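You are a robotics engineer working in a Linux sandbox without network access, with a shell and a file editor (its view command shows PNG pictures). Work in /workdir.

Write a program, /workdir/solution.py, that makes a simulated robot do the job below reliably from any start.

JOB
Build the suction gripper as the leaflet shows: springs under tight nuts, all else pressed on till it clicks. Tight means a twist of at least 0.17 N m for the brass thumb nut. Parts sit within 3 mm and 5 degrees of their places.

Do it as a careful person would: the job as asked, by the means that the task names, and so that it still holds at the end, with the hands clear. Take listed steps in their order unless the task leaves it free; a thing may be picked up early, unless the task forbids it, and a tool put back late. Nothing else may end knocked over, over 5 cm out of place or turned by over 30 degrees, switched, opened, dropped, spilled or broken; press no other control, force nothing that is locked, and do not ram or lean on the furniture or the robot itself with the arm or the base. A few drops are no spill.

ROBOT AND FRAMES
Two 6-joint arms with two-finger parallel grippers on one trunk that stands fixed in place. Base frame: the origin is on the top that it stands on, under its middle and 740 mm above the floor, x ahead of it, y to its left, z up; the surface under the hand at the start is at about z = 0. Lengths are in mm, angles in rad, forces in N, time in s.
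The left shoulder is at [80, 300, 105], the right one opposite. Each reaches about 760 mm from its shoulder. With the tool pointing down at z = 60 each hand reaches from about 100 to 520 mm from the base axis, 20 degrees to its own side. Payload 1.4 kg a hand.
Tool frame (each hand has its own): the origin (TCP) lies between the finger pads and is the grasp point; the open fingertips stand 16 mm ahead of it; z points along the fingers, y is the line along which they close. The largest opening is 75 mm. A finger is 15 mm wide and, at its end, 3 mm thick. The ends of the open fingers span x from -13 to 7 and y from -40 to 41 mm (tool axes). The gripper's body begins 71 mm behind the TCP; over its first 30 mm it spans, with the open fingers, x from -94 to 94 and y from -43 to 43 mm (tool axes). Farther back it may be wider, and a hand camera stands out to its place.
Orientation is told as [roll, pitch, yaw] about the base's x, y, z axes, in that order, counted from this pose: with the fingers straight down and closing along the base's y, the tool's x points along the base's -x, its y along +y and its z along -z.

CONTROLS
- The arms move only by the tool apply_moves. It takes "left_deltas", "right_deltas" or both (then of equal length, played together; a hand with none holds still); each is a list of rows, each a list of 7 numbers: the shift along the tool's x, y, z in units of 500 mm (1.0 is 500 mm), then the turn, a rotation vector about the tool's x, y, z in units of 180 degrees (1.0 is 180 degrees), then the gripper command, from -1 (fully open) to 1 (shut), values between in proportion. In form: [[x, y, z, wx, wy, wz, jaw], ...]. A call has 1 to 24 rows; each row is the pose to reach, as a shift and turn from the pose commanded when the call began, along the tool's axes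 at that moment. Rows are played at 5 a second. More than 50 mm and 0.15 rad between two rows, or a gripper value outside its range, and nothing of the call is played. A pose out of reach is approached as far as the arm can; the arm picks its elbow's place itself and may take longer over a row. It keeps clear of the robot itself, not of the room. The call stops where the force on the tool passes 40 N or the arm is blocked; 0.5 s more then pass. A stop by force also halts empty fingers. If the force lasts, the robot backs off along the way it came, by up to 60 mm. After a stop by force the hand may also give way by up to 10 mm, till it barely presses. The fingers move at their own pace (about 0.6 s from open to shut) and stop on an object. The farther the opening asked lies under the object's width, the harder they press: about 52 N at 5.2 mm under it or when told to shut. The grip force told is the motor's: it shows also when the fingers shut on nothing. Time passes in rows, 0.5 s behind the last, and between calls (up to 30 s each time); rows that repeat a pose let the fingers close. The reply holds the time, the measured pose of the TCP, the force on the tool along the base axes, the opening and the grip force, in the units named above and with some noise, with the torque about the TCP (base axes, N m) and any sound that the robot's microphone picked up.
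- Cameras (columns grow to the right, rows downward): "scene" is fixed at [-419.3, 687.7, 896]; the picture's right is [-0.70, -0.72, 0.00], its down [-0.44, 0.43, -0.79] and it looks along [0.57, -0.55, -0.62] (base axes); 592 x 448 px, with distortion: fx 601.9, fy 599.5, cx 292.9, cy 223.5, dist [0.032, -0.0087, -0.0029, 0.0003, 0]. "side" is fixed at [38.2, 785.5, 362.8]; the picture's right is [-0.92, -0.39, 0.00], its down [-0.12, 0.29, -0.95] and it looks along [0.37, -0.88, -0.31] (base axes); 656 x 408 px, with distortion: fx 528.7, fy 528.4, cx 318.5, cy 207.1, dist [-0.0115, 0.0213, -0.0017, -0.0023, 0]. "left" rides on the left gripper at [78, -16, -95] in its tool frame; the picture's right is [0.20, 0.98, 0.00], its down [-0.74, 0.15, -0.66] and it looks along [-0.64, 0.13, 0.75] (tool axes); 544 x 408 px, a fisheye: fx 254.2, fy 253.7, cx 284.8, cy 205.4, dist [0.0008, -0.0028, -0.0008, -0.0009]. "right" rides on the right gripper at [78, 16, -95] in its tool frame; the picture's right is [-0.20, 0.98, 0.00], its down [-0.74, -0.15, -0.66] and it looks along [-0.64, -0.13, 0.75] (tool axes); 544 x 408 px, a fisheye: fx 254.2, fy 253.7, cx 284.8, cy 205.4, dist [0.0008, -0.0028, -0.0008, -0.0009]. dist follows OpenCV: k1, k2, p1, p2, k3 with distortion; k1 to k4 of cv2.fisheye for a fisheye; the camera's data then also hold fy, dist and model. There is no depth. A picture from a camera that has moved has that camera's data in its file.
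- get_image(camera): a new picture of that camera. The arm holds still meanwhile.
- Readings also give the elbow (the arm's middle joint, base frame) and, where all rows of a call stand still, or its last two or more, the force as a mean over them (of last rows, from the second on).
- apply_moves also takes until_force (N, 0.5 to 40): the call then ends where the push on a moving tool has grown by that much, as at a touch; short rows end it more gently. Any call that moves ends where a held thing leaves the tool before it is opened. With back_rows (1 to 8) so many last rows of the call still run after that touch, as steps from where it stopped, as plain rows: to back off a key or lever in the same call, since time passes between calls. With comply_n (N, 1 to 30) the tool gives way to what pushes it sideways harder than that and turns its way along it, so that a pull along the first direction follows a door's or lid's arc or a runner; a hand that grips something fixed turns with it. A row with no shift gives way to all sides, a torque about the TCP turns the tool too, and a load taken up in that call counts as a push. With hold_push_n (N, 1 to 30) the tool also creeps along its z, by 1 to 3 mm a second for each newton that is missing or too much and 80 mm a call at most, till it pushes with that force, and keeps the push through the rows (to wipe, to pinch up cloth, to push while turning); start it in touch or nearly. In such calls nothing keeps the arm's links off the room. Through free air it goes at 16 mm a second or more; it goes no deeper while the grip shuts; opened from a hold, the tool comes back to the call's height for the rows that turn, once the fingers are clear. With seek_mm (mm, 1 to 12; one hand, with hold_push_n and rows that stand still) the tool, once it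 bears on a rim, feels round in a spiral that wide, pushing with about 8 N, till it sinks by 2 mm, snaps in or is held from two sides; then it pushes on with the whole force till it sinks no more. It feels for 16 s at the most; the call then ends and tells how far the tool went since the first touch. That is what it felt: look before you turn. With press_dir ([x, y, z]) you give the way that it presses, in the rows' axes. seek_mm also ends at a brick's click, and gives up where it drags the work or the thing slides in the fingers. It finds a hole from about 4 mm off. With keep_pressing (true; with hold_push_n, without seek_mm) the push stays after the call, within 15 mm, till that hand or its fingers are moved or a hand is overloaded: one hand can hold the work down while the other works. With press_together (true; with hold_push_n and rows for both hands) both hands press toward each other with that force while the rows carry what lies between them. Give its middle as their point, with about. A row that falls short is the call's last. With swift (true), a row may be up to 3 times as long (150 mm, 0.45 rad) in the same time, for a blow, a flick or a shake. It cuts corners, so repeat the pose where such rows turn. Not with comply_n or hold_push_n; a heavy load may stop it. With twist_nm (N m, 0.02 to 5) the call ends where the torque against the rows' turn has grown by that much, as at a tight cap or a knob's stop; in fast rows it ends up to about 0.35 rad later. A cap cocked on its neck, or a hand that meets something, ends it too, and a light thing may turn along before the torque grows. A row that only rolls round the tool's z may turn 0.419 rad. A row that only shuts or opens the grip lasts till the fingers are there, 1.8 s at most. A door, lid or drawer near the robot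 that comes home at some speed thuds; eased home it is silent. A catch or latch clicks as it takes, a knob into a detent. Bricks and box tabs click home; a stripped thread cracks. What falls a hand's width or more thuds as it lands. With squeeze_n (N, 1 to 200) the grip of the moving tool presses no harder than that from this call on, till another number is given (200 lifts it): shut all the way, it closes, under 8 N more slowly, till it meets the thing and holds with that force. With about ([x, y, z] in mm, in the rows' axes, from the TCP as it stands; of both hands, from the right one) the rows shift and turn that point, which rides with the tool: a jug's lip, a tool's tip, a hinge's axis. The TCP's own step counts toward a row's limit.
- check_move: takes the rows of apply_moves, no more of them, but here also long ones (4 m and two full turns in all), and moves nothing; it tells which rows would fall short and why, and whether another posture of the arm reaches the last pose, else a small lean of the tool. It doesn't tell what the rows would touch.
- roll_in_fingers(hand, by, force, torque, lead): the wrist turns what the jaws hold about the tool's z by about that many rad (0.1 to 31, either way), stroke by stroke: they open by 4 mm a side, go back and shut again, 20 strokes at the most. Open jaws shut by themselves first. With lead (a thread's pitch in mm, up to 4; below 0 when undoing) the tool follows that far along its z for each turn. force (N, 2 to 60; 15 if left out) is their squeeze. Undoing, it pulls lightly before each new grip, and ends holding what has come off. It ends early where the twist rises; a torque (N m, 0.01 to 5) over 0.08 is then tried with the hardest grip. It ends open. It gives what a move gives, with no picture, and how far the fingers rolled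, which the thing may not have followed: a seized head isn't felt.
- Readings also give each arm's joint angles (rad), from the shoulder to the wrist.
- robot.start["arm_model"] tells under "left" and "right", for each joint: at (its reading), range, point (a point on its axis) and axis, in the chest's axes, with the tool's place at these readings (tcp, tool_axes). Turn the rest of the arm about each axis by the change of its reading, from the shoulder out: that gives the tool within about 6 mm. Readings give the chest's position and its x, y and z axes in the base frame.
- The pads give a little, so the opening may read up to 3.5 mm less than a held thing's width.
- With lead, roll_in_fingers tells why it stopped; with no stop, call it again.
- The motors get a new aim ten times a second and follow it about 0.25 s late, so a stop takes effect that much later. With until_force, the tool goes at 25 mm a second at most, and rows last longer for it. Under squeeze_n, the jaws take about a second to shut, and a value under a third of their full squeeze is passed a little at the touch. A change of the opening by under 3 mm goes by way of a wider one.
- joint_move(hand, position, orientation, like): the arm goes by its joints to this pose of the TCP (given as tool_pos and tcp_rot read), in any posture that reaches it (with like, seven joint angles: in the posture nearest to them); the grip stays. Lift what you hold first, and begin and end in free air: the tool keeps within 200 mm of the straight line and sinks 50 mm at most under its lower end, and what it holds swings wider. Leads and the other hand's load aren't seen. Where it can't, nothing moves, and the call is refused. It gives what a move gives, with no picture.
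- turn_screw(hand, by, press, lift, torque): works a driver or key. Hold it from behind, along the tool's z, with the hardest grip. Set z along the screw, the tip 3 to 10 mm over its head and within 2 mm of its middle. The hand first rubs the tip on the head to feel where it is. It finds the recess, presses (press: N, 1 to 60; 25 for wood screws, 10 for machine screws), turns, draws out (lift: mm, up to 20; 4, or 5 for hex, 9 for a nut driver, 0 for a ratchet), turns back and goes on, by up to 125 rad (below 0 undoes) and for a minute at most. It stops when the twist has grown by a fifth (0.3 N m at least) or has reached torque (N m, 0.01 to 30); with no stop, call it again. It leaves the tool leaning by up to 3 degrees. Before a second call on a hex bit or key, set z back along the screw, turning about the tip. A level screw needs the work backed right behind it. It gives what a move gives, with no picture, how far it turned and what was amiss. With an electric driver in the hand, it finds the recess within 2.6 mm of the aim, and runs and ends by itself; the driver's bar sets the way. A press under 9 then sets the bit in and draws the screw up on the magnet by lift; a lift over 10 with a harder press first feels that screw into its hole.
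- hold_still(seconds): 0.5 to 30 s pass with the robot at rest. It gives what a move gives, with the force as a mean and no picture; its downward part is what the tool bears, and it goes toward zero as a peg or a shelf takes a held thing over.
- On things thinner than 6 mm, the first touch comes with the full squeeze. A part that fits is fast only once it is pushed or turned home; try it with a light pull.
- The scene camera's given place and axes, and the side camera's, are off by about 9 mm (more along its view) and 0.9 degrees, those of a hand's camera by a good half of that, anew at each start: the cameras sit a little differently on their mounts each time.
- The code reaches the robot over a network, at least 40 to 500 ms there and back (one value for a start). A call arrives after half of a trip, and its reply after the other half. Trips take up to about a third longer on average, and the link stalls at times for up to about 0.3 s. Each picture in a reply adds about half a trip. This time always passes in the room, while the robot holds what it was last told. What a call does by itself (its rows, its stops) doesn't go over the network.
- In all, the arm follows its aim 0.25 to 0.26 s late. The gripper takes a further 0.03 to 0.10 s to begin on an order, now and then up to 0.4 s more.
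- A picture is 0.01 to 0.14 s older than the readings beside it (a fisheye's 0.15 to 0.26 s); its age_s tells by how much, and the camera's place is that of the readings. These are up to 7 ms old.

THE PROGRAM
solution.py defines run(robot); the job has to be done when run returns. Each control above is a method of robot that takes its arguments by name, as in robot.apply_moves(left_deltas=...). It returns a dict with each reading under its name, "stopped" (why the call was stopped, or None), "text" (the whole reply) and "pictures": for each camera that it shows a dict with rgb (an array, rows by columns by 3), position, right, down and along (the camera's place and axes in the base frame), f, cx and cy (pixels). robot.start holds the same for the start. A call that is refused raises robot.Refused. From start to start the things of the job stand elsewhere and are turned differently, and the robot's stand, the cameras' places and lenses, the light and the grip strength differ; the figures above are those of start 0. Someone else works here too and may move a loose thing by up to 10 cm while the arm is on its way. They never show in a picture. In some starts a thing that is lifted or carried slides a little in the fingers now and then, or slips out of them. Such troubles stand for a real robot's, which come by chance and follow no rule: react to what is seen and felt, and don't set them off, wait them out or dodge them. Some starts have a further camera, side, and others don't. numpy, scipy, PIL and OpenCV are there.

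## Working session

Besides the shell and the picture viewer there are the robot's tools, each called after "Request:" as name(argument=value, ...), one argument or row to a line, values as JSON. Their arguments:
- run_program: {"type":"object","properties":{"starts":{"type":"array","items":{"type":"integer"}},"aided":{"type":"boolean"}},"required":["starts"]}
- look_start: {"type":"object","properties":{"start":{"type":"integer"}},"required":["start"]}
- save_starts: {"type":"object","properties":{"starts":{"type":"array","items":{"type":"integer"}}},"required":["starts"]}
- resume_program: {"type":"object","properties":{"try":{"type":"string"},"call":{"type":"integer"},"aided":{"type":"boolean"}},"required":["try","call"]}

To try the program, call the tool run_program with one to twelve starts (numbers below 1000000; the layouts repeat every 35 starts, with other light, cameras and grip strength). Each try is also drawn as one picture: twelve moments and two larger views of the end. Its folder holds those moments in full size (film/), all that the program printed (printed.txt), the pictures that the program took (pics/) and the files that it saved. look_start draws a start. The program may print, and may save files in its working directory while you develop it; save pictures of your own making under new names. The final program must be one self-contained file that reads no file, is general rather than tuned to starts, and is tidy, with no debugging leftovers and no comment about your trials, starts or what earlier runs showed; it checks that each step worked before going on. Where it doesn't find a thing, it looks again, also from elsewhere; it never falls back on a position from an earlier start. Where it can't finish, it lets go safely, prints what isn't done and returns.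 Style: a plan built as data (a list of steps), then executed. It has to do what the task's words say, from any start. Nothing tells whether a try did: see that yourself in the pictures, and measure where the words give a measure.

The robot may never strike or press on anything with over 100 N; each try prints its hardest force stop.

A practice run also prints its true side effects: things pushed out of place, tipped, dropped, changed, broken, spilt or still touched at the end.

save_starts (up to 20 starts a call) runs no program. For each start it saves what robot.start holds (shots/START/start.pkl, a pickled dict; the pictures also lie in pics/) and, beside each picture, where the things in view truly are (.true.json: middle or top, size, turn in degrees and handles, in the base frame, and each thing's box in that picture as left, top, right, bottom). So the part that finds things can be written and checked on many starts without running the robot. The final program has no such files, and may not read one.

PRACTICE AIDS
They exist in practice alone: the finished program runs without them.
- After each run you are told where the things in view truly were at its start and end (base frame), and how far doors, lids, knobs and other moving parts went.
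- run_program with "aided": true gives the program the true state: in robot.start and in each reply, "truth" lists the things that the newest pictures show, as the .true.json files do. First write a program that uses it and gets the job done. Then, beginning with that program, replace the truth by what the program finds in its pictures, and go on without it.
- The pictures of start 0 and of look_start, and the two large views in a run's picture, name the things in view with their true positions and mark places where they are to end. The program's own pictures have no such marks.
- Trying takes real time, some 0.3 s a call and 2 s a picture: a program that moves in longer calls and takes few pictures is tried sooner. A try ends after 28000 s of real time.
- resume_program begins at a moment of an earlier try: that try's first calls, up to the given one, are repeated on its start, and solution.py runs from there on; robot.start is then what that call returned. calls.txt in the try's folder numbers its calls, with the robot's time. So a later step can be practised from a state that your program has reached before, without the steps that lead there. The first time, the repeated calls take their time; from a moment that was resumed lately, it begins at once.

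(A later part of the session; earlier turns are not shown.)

```bash
cd /workdir && cat src/g_work.py
```

```text
# ---------------------------------------------------------------- the work

class Builder:
    # Places to look from: heading towards the middle of the bench, distance from the arm's base, height.
    SURVEY = ((-0.15, 380, 180), (0.45, 380, 180), (1.0, 380, 180), (1.15, 190, 175), (0.1, 190, 175),
              (-0.95, 190, 175), (-0.7, 380, 180))
    PARKED = (-0.7, 250, 175)
    # Places to look at the plate from: forward and sideways of its middle, height, spin.
    STUDY = ((-10, 30, 160, -1.2), (20, -40, 165, -0.4), (-60, 30, 165, 0), (30, 20, 160, 0.4), (-10, -30, 160, 1.2))

    def __init__(self, robot):
        self.calibration = Calibration({1: read_mount(robot.start, "left"), -1: read_mount(robot.start, "right")})
        self.bench = Bench(self.calibration)
        self.arms = [Arm(robot, side, self.calibration) for side in (1, -1)]
        self.planner = Planner(self.bench, self.arms)
        self.arm = None       # the one at work
        self.held = None      # the part in its fingers
        self.grip = None      # that part's pose in the tool's frame

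    # ------------------------------------------------------------ looking

    def use(self, arm):
        """Parks the arm that is at work, unless it is the one to go on with."""
        if self.arm not in (None, arm):
            self.arm.travel(self.lookout(*self.PARKED))
        self.arm = arm

    def lookout(self, inward, far, height, spin=0.0):
        outward = rz(-self.arm.side * inward)
        return shoulder(self.arm.side) * (1, 1, 0) + outward @ (far, 0, height), outward @ attitude(spin, 0)

    def overlook(self, target, ahead, aside, height, spin):
        """Brings the camera over a place, as far as the arm reaches."""
        side = self.arm.side
        p = target + rz(heading(side, target)) @ (ahead, aside, 0)
        self.arm.travel(self.lookout(-side * heading(side, p), np.clip(distance(side, p), 170, 480), height, spin))

    def take_in(self, view):
        """Places a picture's camera, correcting the calibration by the fittings in view."""
        view.prepare(self.calibration.mount(view.side))
        view.camera = self.calibration.camera(view)
        screens = [(self.held.kind.solids, chain(self.arm.pose, self.grip))] if self.held else []
        self.calibration.observe(view.behind(screens), self.bench.fittings())
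        view.camera = self.calibration.camera(view)
        return view

    def look(self):
        return self.take_in(self.arm.look())

    def survey(self):
        """Finds the cameras' mounts, the plate, the arms' errors and the loose parts."""
        views = []
        for arm in self.arms:
            self.use(arm)
            own = []
            for place in self.SURVEY:
                arm.travel(self.lookout(*place))
                own.append(arm.look())
            self.calibration.set_mount(arm.side, *fit_mount(own, self.calibration.mounts[arm.side]))
            views += own
        self.find_plate(views)
        for view in views:
            self.take_in(view)
        for arm in reversed(self.arms):
            self.use(arm)
            for place in self.STUDY:
                self.overlook(self.calibration.on_plate((0, 0, 0))[0], *place)
                views.append(self.look())
        for view in views:
            view.camera = self.calibration.camera(view)
        self.bench.update(views)

    def find_plate(self, views):
        for retry, (inward, far, arm) in enumerate(product((0.7, 0.2, 1.0, 0.45), (300, 400), self.arms)):
            guesses = []
            for view in views:
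                view.prepare(self.calibration.mount(view.side))
                view.camera = self.calibration.camera(view)
                guesses += self.bench.guess_plate(view)
            agreeing, place = max(guesses, key=lambda guess: guess[0], default=(0, None))
            if agreeing >= 5:
                self.calibration.x[:3] = place
                return
            self.use(arm)
            arm.travel(self.lookout(inward, far, 165))
            views = [arm.look()]
        raise Trouble("the gripper plate was not found")

    # ------------------------------------------------------------ picking up and setting down

    def pick(self, carry):
        arm, part = carry.arm, carry.part
        self.use(arm)
        planned = part.pose
        arm.opening = carry.opening
        arm.travel(raised(carry.grasp, PROBE.height + 28 - carry.grasp[0][2]))
        self.bench.update([self.look()])
        if part not in self.bench.parts:
            raise Trouble(f"the {part.kind.name} is no longer where it was seen")
        grasp = chain(part.pose, chain(invert(planned), carry.grasp))
        above = raised(grasp, part.kind.height - part.kind.pinch + 4)
        arm.glide(above)
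        arm.settle(above, PAD, 1.5)
        arm.glide(grasp, 10)
        arm.settle(grasp, PAD, 1.2, 0.6)
        pose, fit = locate(self.look().behind(self.bench.screens()), part, 10)
        if fit.support > 0.45:
            part.pose = pose
        grip = chain(invert(arm.pose), part.pose)
        arm.set_opening(0, 5, squeeze_n=part.kind.squeeze)
        if abs(arm.gap + 1 - carry.width) > 4:
            raise Trouble(f"the fingers closed to {arm.gap} mm on the {part.kind.name}")
        self.held, self.grip = part, centred(grip, part.kind)
        self.check_grip(self.look())
        arm.glide(raised(arm.pose, 30), 10)

    def check_grip(self, view):
        """Checks that the part is still between the fingers, and where."""
        kind, (p, R) = self.held.kind, self.grip
        if self.arm.gap < 0.6 * kind.width:
            self.held = None
            raise Trouble(f"the {kind.name} has slipped out of the fingers")

    def release(self):
        arm = self.arm
        arm.play([arm.q])
        arm.set_opening(min(arm.gap + 15, FULL_GAP))
        self.held = None

    def set_down(self, carry):
        arm, part = self.arm, carry.part
        arm.travel(self.holding(carry.goal, 25))
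        self.check_grip(self.look())
        arm.glide(self.holding(carry.goal, -2), 8)
        part.pose = chain(arm.pose, self.grip)[0] * (1, 1, 0), carry.goal[1]
        part.relays += 1
        self.release()

    # ------------------------------------------------------------ putting parts on

    def holding(self, goal, height, offset=(0, 0)):
        """The tool's pose that has the held part at some height over a goal."""
        return chain((goal[0] + (*offset, height), goal[1]), invert(self.grip))

    def off(self, goal):
        """Where the held part is, counted from a goal."""
        return chain(self.arm.pose, self.grip)[0] - goal[0]

    def push(self, goal, force, offset=(0, 0), stir=0.0):
        """Presses the held part down; a sideways force that goes round helps it over an edge."""
        q = self.arm.joints(self.holding(goal, self.off(goal)[2] - 1, offset))
        sideways = [stir * rz(angle)[:, 0] for angle in np.arange(7 if stir else 0)]
        self.arm.play([q + self.arm.strain(q, self.grip[0], side - force * UP) for side in [0, *sideways, 0, 0]])

    def slip_over(self, step, goal):
        """Gets the held part's hole over the pin, dabbing around it until the part sinks."""
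        arm, misses = self.arm, []
        arm.travel(self.holding(goal, step.pin + 14))
        self.check_grip(self.look())
        for _ in range(12):
            offset = likeliest_offset(misses)
            above = self.holding(goal, step.pin + 4, offset)
            arm.glide(above, 6)
            arm.settle(above, self.grip[0], 0.6, 0.2)
            arm.glide(self.holding(goal, step.pin - 3, offset), 4)
            landed = self.off(goal)[:2]
            self.push(goal, 5, landed, 1.5)
            if self.off(goal)[2] < step.pin - 3.5:
                return
            misses.append(landed)
        raise Trouble(f"the {step.kind.name} did not go over its pin")

    def press(self, step, goal):
        for force in (14, 22, 31):
            self.push(goal, force, self.off(goal)[:2])
            if self.arm.heard("snap", "click"):
                return
        raise Trouble(f"the {step.kind.name} did not click")

    def lower(self, step, goal, height=2.0):
        """Slides the held part down its stud."""
        self.arm.glide(self.holding(goal, max(height, step.pin - 14), self.off(goal)[:2] / 2), 4)
        for _ in range(4):
            if self.off(goal)[2] < step.pin - 11:
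                self.arm.glide(self.holding(goal, height, self.off(goal)[:2]), 7)
            if self.off(goal)[2] < height + 4:
                return
            self.push(goal, 5, stir=2.0)
        raise Trouble(f"the {step.kind.name} stuck on its stud")

    def screw(self, step, seat):
        """Turns a nut down, stroke by stroke. The squeeze is such that the fingers slide once it is well tight."""
        arm, stroke = self.planner.stroke(step, seat)
        self.use(arm)
        arm.opening = NUT.width + 20
        arm.travel(self.calibration.tool(arm.side, stroke[0], 0))
        for count in range(40):
            arm.opening = 0
            arm.follow([arm.q] * 3 + stroke[1:], 3, -2 * UP, swift=True, squeeze_n=30)
            twist = arm.twist
            arm.opening = NUT.width + 20
            if twist > 0.22:
                self.release()
                return
            arm.follow([arm.q] * 2 + stroke[-2::-1], 1, swift=True)
        raise Trouble("the nut did not come tight")

    def fit(self, step, carry):
        part, goal = carry.part, carry.goal
        self.slip_over(step, goal)
        if step.fasten == "press":
            self.press(step, goal)
        else:
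            self.lower(step, goal, THREAD_LENGTH if step.fasten == "screw" else 2.0)
        self.release()
        part.pose, part.seat = goal, step.seat
        if step.fasten == "screw":
            self.screw(step, part)
        self.arm.glide(raised(self.arm.pose, STUD_TOP + 35 - self.arm.pose[0][2]), 15)
        self.inspect(part)

    def inspect(self, part):
        view = self.look()
        pixel, fit = view.spot(part.kind, part.pose, 8)
        return pixel - view.pixel(part.middle), fit.support, fit.visible

    def do(self, step):
        for _ in range(4):
            carry = self.planner.choose(step, self.bench.loose(step.kind))
            if not carry:
                raise Trouble(f"no {step.kind.name} within reach")
            self.pick(carry)
            if carry.final:
                return self.fit(step, carry)
            self.set_down(carry)


def centred(grip, kind):
    """A part's pose in the tool's frame once the closing fingers have squared it."""
    p, R = grip
    axis = R[:, 2] * (1, 0, 1) / np.hypot(R[0, 2], R[2, 2])
    square = np.array([np.cross((0, 1, 0), axis), (0, 1, 0), axis]).T
    spin = np.arctan2(*(square.T @ R)[1::-1, 0])
    return p * (1, 0, 1), square @ rz(spin - (wrap(spin, np.pi / 2) if kind is EJECTOR else 0))


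def likeliest_offset(misses):
    """Where a hole most likely is, given the offsets at which it was not."""
    grid = np.mgrid[-5:5.1:0.25, -5:5.1:0.25].reshape(2, -1).T
    odds = np.exp(-(grid ** 2).sum(1) / (2 * 1.6 ** 2))
    for miss in misses:
        odds *= 1 - 0.92 * np.exp(-((grid - miss) ** 2).sum(1) / (2 * 1.1 ** 2))
    return grid[odds.argmax()]
```

```bash
cd /workdir && grep -v '^   ' runs/012_start0/out.txt | tail -n +228 | cut -c1-200; grep -n 'heard' runs/012_start0/out.txt | cut -c1-220
```

```text
grip brass thumb nut [-1.   -0.   20.42] tilt 0.6 true-est [-0.59  0.06  1.15] tilt 1 yaw -145.0 None
push 5 from (array([-1.31,  1.74]),) off [-1.97  1.19 25.51]
push 5 from (array([-1.51,  1.51]),) off [-1.93  1.32 25.83]
push 5 from (array([-0.73,  0.92]),) off [-1.08 -0.05 17.65]
>> lower brass thumb nut at (45, 85) on the plate 7.5 460s cpu 19
push 5 from () off [ 0.19  1.09 17.56]
push 5 from () off [ 0.57 -1.4  11.33]
>> screw brass thumb nut at (45, 85) on the plate 467s cpu 19
look 77 inspect 3 [ 0.51  0.17 -0.06]
inspect brass thumb nut (array([0.04, 0.78]), np.float64(0.7528089887640449), np.float64(1.0)) true-est [-0.12  0.02  0.  ] tilt 0 yaw -144.0
>> do brass thumb nut at (-45, 85) on the plate 522s cpu 19
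carry left brass thumb nut [291.92 169.26  -0.  ] cost 0.0 lean 0.10 45 [291.92  35.35  76.  ] True
>> pick 522s cpu 19
look 78 pick 2 [-0.57 -0.35 -0.12]
look 79 pick 1 [ 0.26  0.03 -0.24]
look 80 pick 1 [ 0.09  0.01 -0.03]
grip brass thumb nut [-1.12 -0.   20.67] tilt 0.1 true-est [-1.54  1.57  0.03] tilt 0 yaw -173.0 None
>> slip_over brass thumb nut at (-45, 85) on the plate 533s cpu 20
look 81 slip_over 3 [ 0.11 -0.17 -0.08]
grip brass thumb nut [-1.12 -0.   20.67] tilt 1.2 true-est [-1.59  1.26 -0.09] tilt 1 yaw 167.0 None
push 5 from (array([-1.61,  2.83]),) off [-2.44  2.26 26.26]
push 5 from (array([-1.47,  0.78]),) off [-2.09  0.26 26.25]
push 5 from (array([-0.81,  0.81]),) off [-0.31  1.51 26.08]
push 5 from (array([0.29, 0.56]),) off [ 0.09  0.4  18.18]
>> lower brass thumb nut at (-45, 85) on the plate 7.5 559s cpu 20
push 5 from () off [ 0.03 -0.35 17.78]
push 5 from () off [ 1.51 -1.66 12.7 ]
>> screw brass thumb nut at (-45, 85) on the plate 566s cpu 20
look 82 inspect 6 [ 0.93  0.51 -0.96]
inspect brass thumb nut (array([-0.66,  0.29]), np.float64(0.5604395604395604), np.float64(1.0)) true-est [-0.11  0.24  0.  ] tilt 0 yaw 148.0
>> do suction cup at (-45, 85) on the plate 620s cpu 20
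carry right suction cup [ 387.2  -510.31    0.  ] cost 0.1 lean 0.20 56 [291.8   35.59  94.  ] True
>> pick 620s cpu 21
look 83 pick 0 [ 0. -0. -0.]
look 84 pick 0 [ 0. -0. -0.]
look 85 pick 0 [ 0. -0. -0.]
grip suction cup [ 1.97 -0.   28.98] tilt 0.2 true-est [-1.22  0.78  1.18] tilt 0 yaw -13.0 None
>> slip_over suction cup at (-45, 85) on the plate 634s cpu 21
look 86 slip_over 3 [-0.09  0.39 -0.29]
grip suction cup [ 1.97 -0.   28.98] tilt 1.3 true-est [-0.36  0.93  1.86] tilt 1 yaw 74.0 None
push 5 from (array([-0.53,  0.02]),) off [-0.31  0.37  5.37]
push 5 from (array([-0.83,  0.07]),) off [-0.77  0.4   4.38]
>> press suction cup at (-45, 85) on the plate 658s cpu 21
push 14 from (array([-0.77,  0.4 ]),) off [-1.34  0.87  0.71]
push 22 from (array([-1.34,  0.87]),) off [-2.76 -0.48 -5.82]
look 87 inspect 3 [ 0.11 -0.5   0.32]
inspect suction cup (array([-0.38, -1.34]), np.float64(0.5128205128205128), np.float64(1.0)) true-est [-0.04  0.    0.5 ] tilt 0 yaw 75.0
>> do suction cup at (45, 85) on the plate 664s cpu 22
carry right suction cup [ 380.68 -382.65    0.  ] cost 0.6 lean 0.30 56 [381.76  35.4   94.  ] True
>> pick 665s cpu 22
look 88 pick 0 [-0.  0. -0.]
look 89 pick 0 [-0.  0. -0.]
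look 90 pick 0 [-0.  0. -0.]
grip suction cup [ 2.82  0.   28.07] tilt 0.2 true-est [-1.88  1.21  0.69] tilt 0 yaw 17.0 None
>> slip_over suction cup at (45, 85) on the plate 676s cpu 22
look 91 slip_over 2 [-0.61  0.03 -0.36]
grip suction cup [ 2.82  0.   28.07] tilt 1.4 true-est [0.16 0.04 0.97] tilt 1 yaw 77.0 None
push 5 from (array([-1.06, -1.12]),) off [0.26 0.24 4.75]
push 5 from (array([-0.2, -0.1]),) off [0.1  0.03 3.57]
>> press suction cup at (45, 85) on the plate 701s cpu 23
push 14 from (array([0.1 , 0.03]),) off [-1.59  1.   -3.15]
look 92 inspect 0 [ 0.01 -0.    0.01]
inspect suction cup (array([ 2.79, -2.32]), np.float64(0.5256410256410257), np.float64(1.0)) true-est [-0.08 -0.02  0.5 ] tilt 0 yaw 78.0
>> do suction cup at (-45, -85) on the plate 705s cpu 23
carry right suction cup [ 463.72 -153.29    0.  ] cost 0.0 lean 0.10 56 [ 291.3  -134.41   94.  ] True
>> pick 706s cpu 23
look 93 pick 1 [ 0.06 -0.11 -0.24]
look 94 pick 0 [0.   0.   0.01]
look 95 pick 0 [0.   0.   0.01]
grip suction cup [-1.33 -0.   27.16] tilt 0.0 true-est [0.57 0.27 0.79] tilt 0 yaw -72.0 None
>> slip_over suction cup at (-45, -85) on the plate 716s cpu 23
look 96 slip_over 2 [0.7  0.55 0.38]
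grip suction cup [-1.33 -0.   27.16] tilt 0.4 true-est [-0.23  0.69  0.11] tilt 0 yaw -68.0 None
push 5 from (array([-0.12, -0.26]),) off [ 0.05 -0.01  6.54]
push 5 from (array([-1.03,  1.62]),) off [-0.91  1.66  8.57]
push 5 from (array([-0.12, -0.61]),) off [-0.19 -0.31  6.47]
push 5 from (array([-0.19, -0.27]),) off [-0.34 -0.48  6.8 ]
push 5 from (array([-0.09, -0.39]),) off [-0.35 -0.32  7.09]
push 5 from (array([-0.08, -0.44]),) off [ 0.34 -0.71  7.52]
push 5 from (array([-0.2 , -0.34]),) off [-0.23 -0.06  6.58]
push 5 from (array([-0.04, -0.47]),) off [ 0.05 -0.61  7.42]
push 5 from (array([-0.1 ,  1.53]),) off [-0.09  1.48  8.38]
push 5 from (array([-0.08, -0.79]),) off [-0.27 -0.4   6.94]
push 5 from (array([-0.04, -0.42]),) off [ 0.36 -0.89  7.21]
push 5 from (array([1.91, 0.38]),) off [2.12 0.27 8.53]
TROUBLE the suction cup did not go over its pin
look 97 main 2 [-0.2   0.06 -0.25]
>> do suction cup at (45, -85) on the plate 792s cpu 24
carry right suction cup [ 463.8  -153.07    0.  ] cost 0.0 lean 0.10 56 [ 381.44 -134.59   94.  ] True
>> pick 792s cpu 24
look 98 pick 1 [-0.4  0.2  0.3]
TROUBLE the suction cup is no longer where it was seen
look 99 main 1 [-0.24  0.3   0.24]
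END 798s cpu 25
106:   push3 r 130.6 p [285.4 -51.4  70.6] lag [ 2 52 44 -9  8  0] F [-0.8  1.9  9.9] M [-0.01, -0.01, -0.03] gap 16.8 51.8  ['heard: snap']
145:   push3 r 171.7 p [385.8 -52.6  69.2] lag [  1  56  60 -23   7  -3] F [ 0.   1.  14.2] M [0.06, -0.08, -0.01] gap 16.6 51.8  ['heard: snap']
190:   push10 l 230.1 p [336.2 -22.4  71.2] lag [ 0 20 22 -2  0 -4] F [ 1.3 -2.5  7.6] M [-0.01, -0.07, 0.08] gap 23.0 51.8  ['heard: snap']
285:   push3 r 341.4 p [332.3 -29.6  95.4] lag [ 1 52 59 56  8 -1] F [ 0.7  1.6 12.9] M [0.09, -0.06, -0.01] gap 17.0 52.0  ['heard: snap']
287:   releas1 r 342.4 p [333.2 -29.6  96.4] lag [ 0  3  2  2 -2 -1] F [-0.9 -1.7  1.5] M [-0.01, 0.0, 0.0] gap 17.0 52.0  ['heard: pop']
764:   push3 r 1009.6 p [287.4  32.2 117. ] lag [ 4 92 79 36 13  0] F [ 1.2  1.  21.9] M [0.07, -0.04, 0.04] gap 34.1 51.3  ['heard: snap']
813:   push3 r 1062.6 p [376.4  32.3 118.5] lag [-2 70 45 71  3  2] F [ 1.2  0.4 13.2] M [0.05, -0.01, -0.01] gap 34.8 51.5  ['heard: snap']
```

View /workdir/runs/012_start0/film.png

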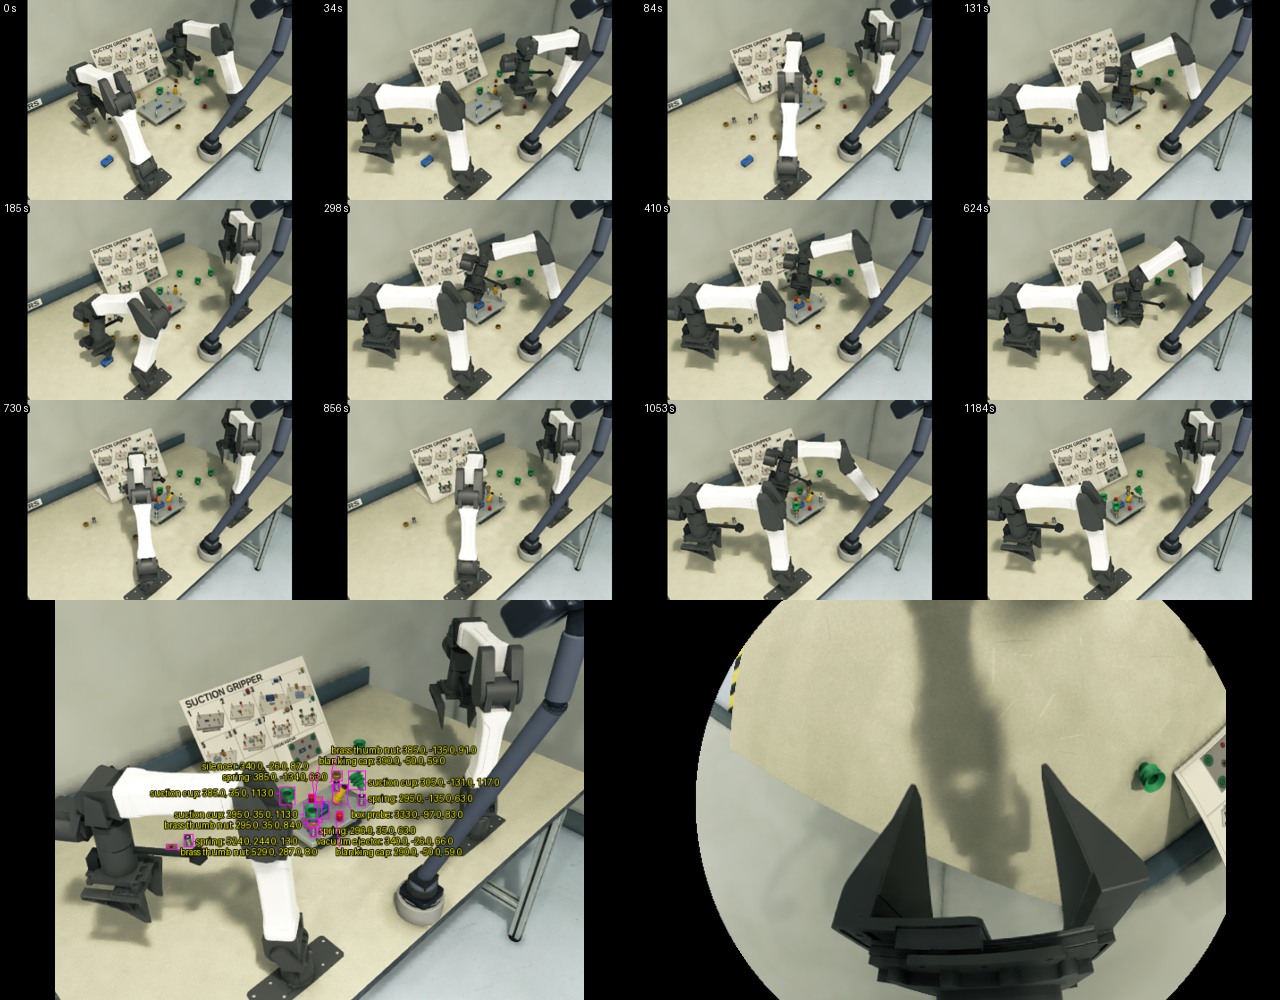

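```bash
cd /workdir && sed -n '84,110p;128,148p;176,204p' runs/012_start0/out.txt | cut -c1-200
```

```text
grip blanking cap [-1.24  0.   22.08] tilt 0.1 true-est [-3.9   0.26  0.19] tilt 0 yaw -180.0 None
   follow4 r 105.6 p [ 481.3 -305.1   46. ] lag [  8 -32 -23  15 -12  -8] F [ 0.5 -0.9 -1.6] M [-0.02, -0.01, -0.02] gap 16.8 52.4  
>> slip_over blanking cap at (-50, 0) on the plate 70s cpu 6
   follow22 r 111.0 p [283.1 -48.9  90.5] lag [  1   0  25 -23  -8   9] F [0.9 0.8 1.1] M [-0.04, 0.01, 0.02] gap 16.8 52.1  
look 27 slip_over 4 [-2.27 -0.88 -0.36]
grip blanking cap [-1.24  0.   22.08] tilt 0.9 true-est [-0.56 -0.15 -0.22] tilt 1 yaw -131.0 None
   follow3 r 112.6 p [284.7 -52.4  81.6] lag [ -2 -27  21 -21  19  -8] F [1.1 2.1 0.4] M [0.02, 0.0, -0.02] gap 16.8 52.0  
   settle2 r 113.7 p [285.4 -50.6  83.3] lag [ -5 -26  14 -15  13  -8] F [ 1.6  1.6 -0.1] M [-0.02, 0.0, -0.02] gap 16.8 52.2  
   settle2 r 114.8 p [283.3 -53.   81.8] lag [ -9 -28  16 -12   9  -5] F [0.7 1.8 0.8] M [0.01, 0.04, 0.02] gap 16.8 52.1  
   settle2 r 115.9 p [284.4 -52.6  82.6] lag [-11 -32  12 -18   6  -4] F [ 0.8  2.5 -0.3] M [-0.01, -0.02, 0.0] gap 16.8 52.0  
   settle2 r 117.0 p [285.4 -53.8  82.8] lag [ -8 -33   7 -21   6  -3] F [2.2 0.6 0. ] M [-0.06, 0.0, -0.06] gap 16.8 52.1  
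   settle2 r 118.1 p [285.9 -52.4  84.1] lag [ -5 -30   4 -18   5  16] F [1.3 2.  0.3] M [-0.03, 0.01, 0.03] gap 16.8 52.0  
   follow3 r 119.4 p [286.7 -52.7  80.2] lag [  6  21  23 -22  19 -14] F [-0.4  0.5  5.9] M [0.03, 0.03, -0.02] gap 16.8 52.1  
   push10 r 122.1 p [286.3 -52.3  80. ] lag [ 2 30  7  4  4 -4] F [0.6 0.  5.5] M [0.02, 0.01, 0.03] gap 16.8 52.0  
push 5 from (array([ 1.2 , -0.28]),) off [0.82 0.1  8.2 ]
   follow2 r 123.1 p [285.4 -52.9  83.7] lag [ 10  18 -20  18  18  12] F [-1.1 -1.2 -1.1] M [0.05, 0.0, 0.02] gap 16.8 52.1  
   settle2 r 124.2 p [284.4 -52.9  83.9] lag [ 12  11 -18   7  15   9] F [-1.3 -1.6 -0.3] M [0.0, -0.04, 0.02] gap 16.8 52.2  
   settle2 r 125.3 p [285.  -51.9  83.1] lag [  8  16 -19   7  10  12] F [-1.2 -1.8 -0.6] M [0.0, 0.01, -0.01] gap 16.8 52.0  
   follow3 r 126.6 p [285.4 -51.5  75.1] lag [ 10 -25  16 -15  20 -10] F [1.5 1.4 0.2] M [0.0, 0.07, 0.0] gap 16.8 52.1  
   push10 r 129.3 p [286.2 -52.1  72.8] lag [ 5 12 16 -3  6  1] F [ 0.7 -0.1  3.1] M [-0.03, -0.02, 0.0] gap 16.8 52.1  
push 5 from (array([-0.23,  0.73]),) off [0.52 0.13 0.99]
>> press blanking cap at (-50, 0) on the plate 88s cpu 7
   push3 r 130.6 p [285.4 -51.4  70.6] lag [ 2 52 44 -9  8  0] F [-0.8  1.9  9.9] M [-0.01, -0.01, -0.03] gap 16.8 51.8  ['heard: snap']
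push 14 from (array([0.52, 0.13]),) off [-0.26  0.86 -1.2 ]
   releas1 r 131.5 p [285.4 -51.4  71.4] lag [0 4 0 0 0 0] F [1.3 1.7 3.9] M [0.0, 0.02, 0.03] gap 16.8 51.5  
   set_op2 r 132.7 p [285.4 -51.4  71.4] lag [0 4 0 0 0 0] F [-0.6  0.1  0.4] M [-0.01, 0.0, -0.02] gap 32.1 0.1  
   follow6 r 134.6 p [285.3 -51.6 136. ] lag [ -3  21 -29  25   1 -12] F [-1.6 -1.6 -0.7] M [0.02, -0.03, -0.02] gap 32.1 0.0  
>> slip_over blanking cap at (50, 0) on the plate 102s cpu 7
   follow20 r 155.2 p [384.8 -54.8  89.3] lag [ 12 -26   4 -15 -13  -8] F [2.2 1.3 1.3] M [-0.06, 0.02, -0.01] gap 16.6 52.5  
look 32 slip_over 6 [-0.21 -0.49 -0.54]
grip blanking cap [-0.77  0.   21.59] tilt 0.7 true-est [-0.39  0.77  0.69] tilt 1 yaw -107.0 None
   follow3 r 156.8 p [384.3 -54.   80.8] lag [ 11 -28  11 -16 -12  14] F [0.9 1.5 0.9] M [-0.04, 0.0, 0.0] gap 16.6 51.2  
   settle2 r 157.9 p [385.4 -53.1  80.8] lag [ 14 -34   7 -17  -8  10] F [ 2.6  1.4 -0.1] M [0.02, 0.01, -0.02] gap 16.6 52.5  
   settle2 r 159.0 p [384.7 -51.1  82.1] lag [ 11 -37   4 -16  -8   4] F [ 1.2  0.3 -0.5] M [-0.03, 0.0, -0.01] gap 16.6 51.6  
   follow3 r 160.2 p [384.4 -51.2  78.8] lag [ -3  18  23 -22  -8   6] F [1.3 0.2 2.4] M [0.0, 0.0, 0.01] gap 16.6 52.5  
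   push10 r 162.9 p [385.1 -51.9  77.5] lag [-1 26 12  0 -4  4] F [1.4 0.4 1.7] M [-0.04, 0.0, 0.0] gap 16.6 52.2  
push 5 from (array([-0.82,  0.39]),) off [ 0.01 -0.32  6.1 ]
   follow3 r 164.2 p [385.2 -50.6  86. ] lag [ -6  22 -15  13 -12   4] F [-2.3 -0.8 -1.4] M [-0.05, -0.05, 0.02] gap 16.6 52.8  
   settle2 r 165.3 p [385.6 -51.6  83.5] lag [ -7  23 -12  10  -8   3] F [-2.  -1.2  0.7] M [-0.01, -0.04, -0.03] gap 16.6 52.3  
   settle2 r 166.4 p [385.8 -51.9  82. ] lag [ -9  21 -18   9  -8   0] F [-1.9 -0.9  0. ] M [0.01, -0.03, -0.01] gap 16.6 52.2  
   follow3 r 167.7 p [385.9 -52.4  74. ] lag [ -8 -29  20 -23  14 -16] F [1.1 2.3 0.8] M [-0.02, 0.03, 0.02] gap 16.6 52.1  
   push10 r 170.4 p [386.  -52.9  71.6] lag [  0  13  23 -10   4  -3] F [1.6 1.1 5. ] M [0.0, -0.01, -0.01] gap 16.6 52.1  
push 5 from (array([ 0.52, -0.86]),) off [ 0.65 -1.33  0.2 ]
>> press blanking cap at (50, 0) on the plate 116s cpu 8
   push3 r 171.7 p [385.8 -52.6  69.2] lag [  1  56  60 -23   7  -3] F [ 0.   1.  14.2] M [0.06, -0.08, -0.01] gap 16.6 51.8  ['heard: snap']
push 14 from (array([ 0.65, -1.33]),) off [ 0.31 -1.04 -2.18]
   releas1 r 172.6 p [385.5 -51.8  70.3] lag [-1  4  1 -1  1  1] F [-0.2 -0.5  4. ] M [0.01, -0.09, -0.05] gap 16.6 52.4  
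   set_op2 r 173.8 p [385.3 -51.8  70.3] lag [-1  4  0  0  1  1] F [-0.4 -1.4 -0.4] M [0.0, 0.01, 0.03] gap 31.7 0.1  
   push10 l 213.0 p [335.5 -18.6  79.9] lag [ 3 22 25 -8  1 -5] F [ 1.8 -1.8  7.6] M [-0.1, -0.03, 0.01] gap 23.0 52.0  
push 5 from (array([-1.6 ,  1.17]),) off [-1.99  1.39  8.32]
   follow2 l 214.1 p [338.1 -22.   81.6] lag [  2  18 -15  20  17 -14] F [-0.5  0.8 -0.2] M [-0.03, 0.01, 0.04] gap 23.0 51.6  
   settle2 l 215.2 p [337.4 -19.8  81.9] lag [  1  14 -12  18  13  -9] F [-1.2  1.9 -0.7] M [-0.06, 0.02, 0.0] gap 23.0 51.3  
   settle2 l 216.3 p [339.  -20.5  83.5] lag [  3   9 -11  12  12  15] F [-0.8  2.  -1. ] M [-0.03, -0.01, -0.02] gap 23.0 52.5  
   settle2 l 217.4 p [337.5 -21.1  83.9] lag [ 0 19 -5  7  6 15] F [-0.6  2.4 -1.4] M [-0.03, 0.01, 0.01] gap 23.0 52.4  
   settle2 l 218.5 p [338.2 -20.3  83.6] lag [  2  22  -4  20   7 -15] F [-1.3  1.4 -1.1] M [-0.05, 0.02, 0.01] gap 23.0 51.9  
   follow4 l 219.9 p [337.5 -18.9  79.5] lag [  2 -15  24 -30 -15 -14] F [ 0.8 -1.6  4.9] M [-0.04, 0.0, 0.04] gap 23.0 51.8  
   push10 l 222.6 p [337.5 -18.4  79.8] lag [ 0 25 18 -2 -6 -1] F [-0.2  1.3  4. ] M [-0.11, -0.01, 0.01] gap 23.0 52.4  
push 5 from (array([0.11, 1.11]),) off [0.1  1.6  8.23]
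   follow2 l 223.9 p [338.9 -21.1  84.4] lag [  5  19 -13  15 -18  11] F [-0.6  3.  -1.2] M [-0.02, -0.03, -0.02] gap 23.0 51.9  
   settle2 l 225.0 p [338.4 -21.5  84.4] lag [ 7 23 -9 17 -9  8] F [-1.4  0.7 -0.2] M [0.0, -0.03, 0.01] gap 23.0 52.1  
   settle2 l 226.1 p [338.  -21.1  82.6] lag [ 5 22 -6 18 -7 14] F [-0.9  1.1 -0.7] M [-0.02, -0.03, -0.02] gap 23.0 52.0  
   follow3 l 227.4 p [337.  -21.5  72.1] lag [  4 -25  11 -11  16 -15] F [ 1.  -0.5  1.5] M [-0.01, 0.04, 0.01] gap 23.0 52.0  
   push10 l 230.1 p [336.2 -22.4  71.2] lag [ 0 20 22 -2  0 -4] F [ 1.3 -2.5  7.6] M [-0.01, -0.07, 0.08] gap 23.0 51.8  ['heard: snap']
push 5 from (array([-0.51, -1.47]),) off [-1.26 -2.37 -0.43]
>> press vacuum ejector at (0, 24) on the plate 154s cpu 8
   push3 l 231.4 p [337.  -21.2  70. ] lag [ 2 66 55 -4 -3  0] F [ 1.1 -1.  14.9] M [-0.1, -0.1, -0.03] gap 23.0 51.6  
push 14 from (array([-1.26, -2.37]),) off [-0.47 -1.1  -1.66]
   push3 l 232.7 p [336.2 -19.7  67.5] lag [  1 107  74   0  -6  -2] F [ 1.6 -2.1 24.1] M [0.31, 0.15, 0.0] gap 23.0 51.5  
push 22 from (array([-0.47, -1.1 ]),) off [-1.35  0.54 -4.18]
   push3 l 233.9 p [335.  -19.8  62.3] lag [ -1 142 110   2  -7  -4] F [ 0.  -1.8 31.4] M [0.18, 0.31, -0.02] gap 23.0 52.1  
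push 31 from (array([-1.35,  0.54]),) off [-2.69  0.49 -9.31]
TROUBLE the vacuum ejector did not click
   releas1 l 235.2 p [337.1 -21.7  71. ] lag [ 0 17  7  2 -1 -2] F [0.  0.3 4.4] M [0.17, 0.19, -0.01] gap 23.0 52.3  
   set_op2 l 236.5 p [337.3 -21.7  71. ] lag [ 0 16  8  2 -1 -2] F [ 0.   0.7 -0.6] M [0.01, -0.05, -0.02] gap 38.4 0.0  
   follow3 l 237.9 p [338.5 -23.9 113.8] lag [  0  20 -11  21  -1   0] F [-2.2  2.1 -0.6] M [-0.02, -0.06, 0.01] gap 38.4 0.1  
look 38 main 5 [0.92 0.22 0.04]
>> do silencer at (0, 24) on the plate 160s cpu 8
```

```bash
cd /workdir && sed -n '222,294p' runs/012_start0/out.txt | cut -c1-170
```

```text
>> slip_over silencer at (0, 24) on the plate 173s cpu 9
   follow17 r 270.3 p [330.7 -29.  115.1] lag [  0 -30  17 -22 -16 -13] F [1.8 1.2 0.7] M [-0.04, 0.02, -0.02] gap 17.0 51.8  
look 42 slip_over 6 [-0.05 -1.16 -0.22]
grip silencer [ 0.97 -0.   23.79] tilt 0.8 true-est [0.18 0.26 0.16] tilt 1 yaw 172.0 None
   follow3 r 271.9 p [331.6 -29.6 108.5] lag [ -6 -32  18 -27 -14  -8] F [1.6 1.6 0.7] M [-0.06, -0.01, -0.02] gap 17.0 51.9  
   settle2 r 273.0 p [333.8 -29.2 110.6] lag [ -5 -29  14 -23  -8  -7] F [1.  1.6 1.1] M [-0.01, -0.02, -0.02] gap 17.0 52.1  
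   settle2 r 274.1 p [334.2 -28.9 110.8] lag [ -4 -19  22 -13  -8 -10] F [1.6 1.2 0.5] M [-0.04, -0.01, -0.01] gap 17.0 52.9  
   settle2 r 275.2 p [331.8 -31.6 106.5] lag [ -3 -12  11  -6  -5  -7] F [0.6 1.3 0.8] M [-0.01, 0.02, -0.01] gap 17.0 51.6  
   settle2 r 276.4 p [333.  -31.7 107.1] lag [ -1 -35  10 -29  -3  13] F [ 0.9  0.9 -0.4] M [-0.03, 0.02, 0.01] gap 17.0 51.8  
   settle2 r 277.5 p [334.8 -28.8 112.3] lag [ -2 -24   5 -16 -19   8] F [2.2 0.7 0.5] M [-0.05, 0.0, 0.01] gap 17.0 52.0  
   settle2 r 278.6 p [333.7 -30.4 109.9] lag [ -1 -19  16 -14 -13  11] F [1.1 1.9 0.5] M [-0.01, 0.01, 0.01] gap 17.0 52.0  
   follow3 r 279.8 p [333.2 -30.6 104.4] lag [  6  20  18 -18  17  -8] F [-0.1  0.   0.7] M [-0.01, 0.03, 0.01] gap 17.0 52.4  
   push10 r 282.5 p [333.6 -30.8 103.3] lag [ 2 25 16 24  2  1] F [0.5 0.4 1.8] M [0.02, -0.04, 0.0] gap 17.0 52.3  
push 5 from (array([ 0.12, -0.45]),) off [ 0.58 -0.73  6.38]
   follow3 r 283.8 p [332.1 -30.9 107.4] lag [  9  17 -22  19   3  11] F [-0.9 -2.5 -0.6] M [-0.02, -0.03, 0.0] gap 17.0 51.7  
   settle2 r 284.9 p [332.2 -28.6 108.9] lag [  8  17 -22  12   2   7] F [-1.4 -2.1 -1.4] M [0.02, -0.05, 0.01] gap 17.0 51.9  
   settle2 r 286.0 p [333.4 -27.9 110.6] lag [  5  13 -19  10   1 -16] F [-1.1 -1.1 -1. ] M [0.05, 0.01, 0.0] gap 17.0 52.1  
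   settle2 r 287.1 p [333.5 -27.9 110.5] lag [  4  18 -11  21   2 -12] F [-0.2  0.1 -1.4] M [0.05, 0.01, 0.01] gap 17.0 51.6  
   settle2 r 288.2 p [332.9 -28.2 110.5] lag [  3  23 -10  24   1 -10] F [-0.4 -0.8 -0.7] M [0.0, 0.0, 0.01] gap 17.0 51.9  
   follow4 r 289.7 p [331.8 -29.6 104.3] lag [ -3  18  37 -44  13  15] F [0.2 0.5 9. ] M [-0.04, 0.03, 0.03] gap 17.0 52.1  
   push10 r 292.4 p [331.8 -29.3 104.3] lag [-3 14 37  4  0  2] F [0.5 0.  7.9] M [-0.04, -0.01, 0.0] gap 17.0 52.2  
push 5 from (array([-1.4 ,  0.22]),) off [-1.34  0.57  7.24]
   follow2 r 293.4 p [332.2 -29.8 104.8] lag [ -7 -21 -32  24 -18 -14] F [-0.7 -0.7 -1.7] M [0.02, -0.03, -0.01] gap 17.0 51.8  
   settle2 r 294.5 p [335.3 -27.9 110.3] lag [ -6 -27 -19  11 -11  -7] F [-0.9  0.6 -0.6] M [-0.01, -0.01, -0.02] gap 17.0 52.1  
   settle2 r 295.6 p [332.7 -29.6 110. ] lag [ -5  19 -16  21  -9  13] F [ 0.4 -0.2 -0.3] M [0.04, -0.04, 0.0] gap 17.0 52.5  
   settle2 r 296.7 p [332.2 -30.1 109.3] lag [ -4  24 -25  11  -8 -16] F [-1.5 -0.8 -0.9] M [-0.01, 0.0, -0.01] gap 17.0 52.0  
   settle2 r 297.8 p [334.5 -28.9 108.8] lag [ -2  21 -22   6  -3 -10] F [-1.3 -1.  -2. ] M [0.0, -0.03, -0.05] gap 17.0 51.6  
   follow3 r 299.1 p [333.5 -30.  103.5] lag [ -3 -18  20 -27  -5  -7] F [0.5 1.  2.7] M [-0.05, 0.03, -0.06] gap 17.0 52.3  
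   push10 r 301.8 p [333.7 -30.8 101.6] lag [-1 19 17 21 -2  1] F [0.5 1.  0.8] M [-0.04, -0.01, 0.08] gap 17.0 52.1  
push 5 from (array([ 0.42, -0.06]),) off [ 0.64 -0.87  4.59]
   follow3 r 303.1 p [333.5 -30.2 107.8] lag [  5  20 -24  21  -5   9] F [-1.  -1.4 -1.3] M [0.03, -0.05, 0.02] gap 17.0 52.2  
   settle2 r 304.1 p [333.9 -29.2 109.3] lag [  9  21 -24  13  -1   7] F [-1.4 -1.  -1.8] M [0.01, -0.04, 0.0] gap 17.0 52.0  
   settle2 r 305.2 p [332.7 -28.2 109.3] lag [  7  23 -26   9  -2   5] F [-0.7 -2.4 -1.5] M [0.04, -0.01, -0.01] gap 17.0 51.6  
   settle2 r 306.3 p [335.8 -25.8 109.5] lag [  5  13 -11   5   0 -14] F [-1.2 -0.7 -1.3] M [0.02, -0.03, -0.02] gap 17.0 51.9  
   settle2 r 307.4 p [333.8 -28.3 109.1] lag [ 4  9 -7 19  0 -6] F [-1.  -0.6 -0.6] M [0.0, -0.02, 0.03] gap 17.0 51.4  
   follow3 r 308.7 p [332.7 -29.7 103.9] lag [ -3 -21  27 -34  -2  18] F [1.8 0.9 2.7] M [-0.05, 0.01, 0.05] gap 17.0 51.5  
   push10 r 311.4 p [332.3 -29.1 104.4] lag [-3 14 33  8 -2  2] F [0.2 2.2 7.5] M [-0.03, -0.06, 0.04] gap 17.0 52.0  
push 5 from (array([-0.39,  0.19]),) off [-0.77  0.83  7.34]
   follow2 r 312.5 p [333.1 -27.5 109.3] lag [ -7  14 -19  17 -14  13] F [-1.7 -3.  -1.3] M [-0.05, -0.03, 0.06] gap 17.0 51.8  
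   settle2 r 313.6 p [333.4 -28.5 109.5] lag [ -6   9 -11   9 -10   7] F [-0.8 -1.1 -0.2] M [0.01, -0.04, 0.01] gap 17.0 52.1  
   settle2 r 314.7 p [334.  -27.7 110. ] lag [ -4  15 -17   6  -8   9] F [-1.1 -0.8 -0.8] M [0.04, 0.01, 0.0] gap 17.0 51.6  
   follow3 r 316.0 p [333.7 -28.1 104.3] lag [ -5  11  33 -36  -8 -15] F [-1.  -0.4  4.7] M [-0.02, 0.01, -0.01] gap 17.0 51.8  
   push10 r 318.6 p [333.7 -28.1 104.4] lag [-1 18 30  9  0 -5] F [1.1 1.  6.6] M [-0.03, 0.01, -0.01] gap 17.0 51.8  
push 5 from (array([0.54, 1.82]),) off [0.53 1.91 7.35]
   follow3 r 319.9 p [331.7 -32.  104.5] lag [ -7 -28  13  21   0 -13] F [1.3 2.1 0.7] M [-0.02, 0.01, -0.06] gap 17.0 52.1  
   settle2 r 321.0 p [333.  -34.6 108.9] lag [ -3 -29   8  13   0  -7] F [ 0.5  1.7 -0.5] M [0.04, 0.0, -0.08] gap 17.0 51.8  
   settle2 r 322.1 p [332.9 -34.8 108.8] lag [  6 -21   7 -26   0  -6] F [ 0.7  0.4 -0.2] M [-0.03, -0.01, -0.05] gap 17.0 52.0  
   settle2 r 323.2 p [334.8 -32.4 108.7] lag [ 10 -16   5 -21   0  -3] F [1.1 0.8 0.4] M [-0.01, 0.04, -0.02] gap 17.0 52.3  
   settle2 r 324.3 p [333.1 -31.7 109.1] lag [ 10 -29   4  22   0  -3] F [ 1.6  0.4 -0.9] M [0.01, -0.04, -0.01] gap 17.0 51.9  
   follow3 r 325.6 p [330.6 -33.1 104.4] lag [  8  20  21 -30   0  10] F [ 0.  -1.3  4.7] M [-0.01, 0.05, 0.0] gap 17.0 51.8  
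   push10 r 328.3 p [330.2 -32.5 104.3] lag [ 0 20 27 13 -1  1] F [0.1 1.  5.5] M [0.05, -0.01, 0.02] gap 17.0 51.8  
push 5 from (array([-2.54, -3.13]),) off [-2.92 -2.49  7.29]
   follow3 r 329.5 p [334.4 -29.8 108.1] lag [ -6  25 -28  23 -17 -15] F [-2.1 -1.9 -2. ] M [0.0, -0.02, -0.01] gap 17.0 52.7  
   settle2 r 330.6 p [334.5 -30.8 108.4] lag [ -8  16 -16  10 -13  -8] F [ 0.  -0.7 -1.4] M [0.01, -0.03, -0.05] gap 17.0 52.2  
   settle2 r 331.7 p [336.5 -29.  111.8] lag [ -6  12 -20   7  -9 -10] F [-1.8 -1.2 -2.1] M [0.01, -0.01, 0.0] gap 17.0 52.4  
   settle2 r 332.8 p [334.1 -32.3 105.2] lag [ -6  13 -12  11  -5  14] F [-0.9 -1.5 -1. ] M [-0.01, -0.01, -0.01] gap 17.0 52.5  
   settle2 r 333.9 p [336.8 -29.1 109.5] lag [ -5 -27 -11   6  -5  13] F [ 0.9  0.4 -0.9] M [-0.01, -0.02, -0.01] gap 17.0 52.4  
   settle2 r 335.0 p [336.6 -29.  109.6] lag [ -4 -19  -7  16  -3  10] F [ 0.  -0.7 -0.8] M [-0.02, -0.07, 0.0] gap 17.0 52.3  
   settle2 r 336.1 p [336.3 -30.3 109.5] lag [ -1 -13  -5  18  -1 -10] F [-0.4  1.1 -0.6] M [0.0, -0.01, -0.01] gap 17.0 52.3  
   follow3 r 337.4 p [333.9 -30.8 103.4] lag [  2 -28  29 -35  -3 -17] F [1.1 1.8 0.9] M [-0.01, 0.05, -0.01] gap 17.0 51.6  
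   push10 r 340.1 p [333.4 -30.2  99.7] lag [ 1 13 18 23  4 -4] F [1.8 1.4 1. ] M [0.05, -0.03, 0.0] gap 17.0 52.2  
push 5 from (array([ 0.75, -0.9 ]),) off [ 0.13 -0.17  2.7 ]
>> press silencer at (0, 24) on the plate 220s cpu 10
   push3 r 341.4 p [332.3 -29.6  95.4] lag [ 1 52 59 56  8 -1] F [ 0.7  1.6 12.9] M [0.09, -0.06, -0.01] gap 17.0 52.0  ['heard: snap']
push 14 from (array([ 0.13, -0.17]),) off [-1.11  0.33 -1.68]
   releas1 r 342.4 p [333.2 -29.6  96.4] lag [ 0  3  2  2 -2 -1] F [-0.9 -1.7  1.5] M [-0.01, 0.0, 0.0] gap 17.0 52.0  ['heard: pop']
   set_op2 r 343.7 p [333.3 -29.5  96.6] lag [ 0  2  4  1 -2 -1] F [-0.3 -0.3 -0.5] M [0.01, 0.0, -0.01] gap 32.2 0.1  
   follow4 r 345.2 p [333.9 -29.9 139.7] lag [ -2  21 -15  15   0   1] F [-1.3 -0.5 -1. ] M [0.07, -0.02, -0.03] gap 32.2 0.0  
look 43 inspect 7 [0.05 0.37 0.45]
inspect silencer (array([-0.01, -0.34]), np.float64(1.0), np.float64(1.0)) true-est [-0.23  0.01  0.  ] tilt 0 yaw 172.0
>> do box probe at (0, -38) on the plate 224s cpu 10
carry right box probe [ 413.52 -222.29    0.  ] cost 0.0 lean 0.10 38 [337.04 -87.68  50.  ] True
>> pick 224s cpu 10
```

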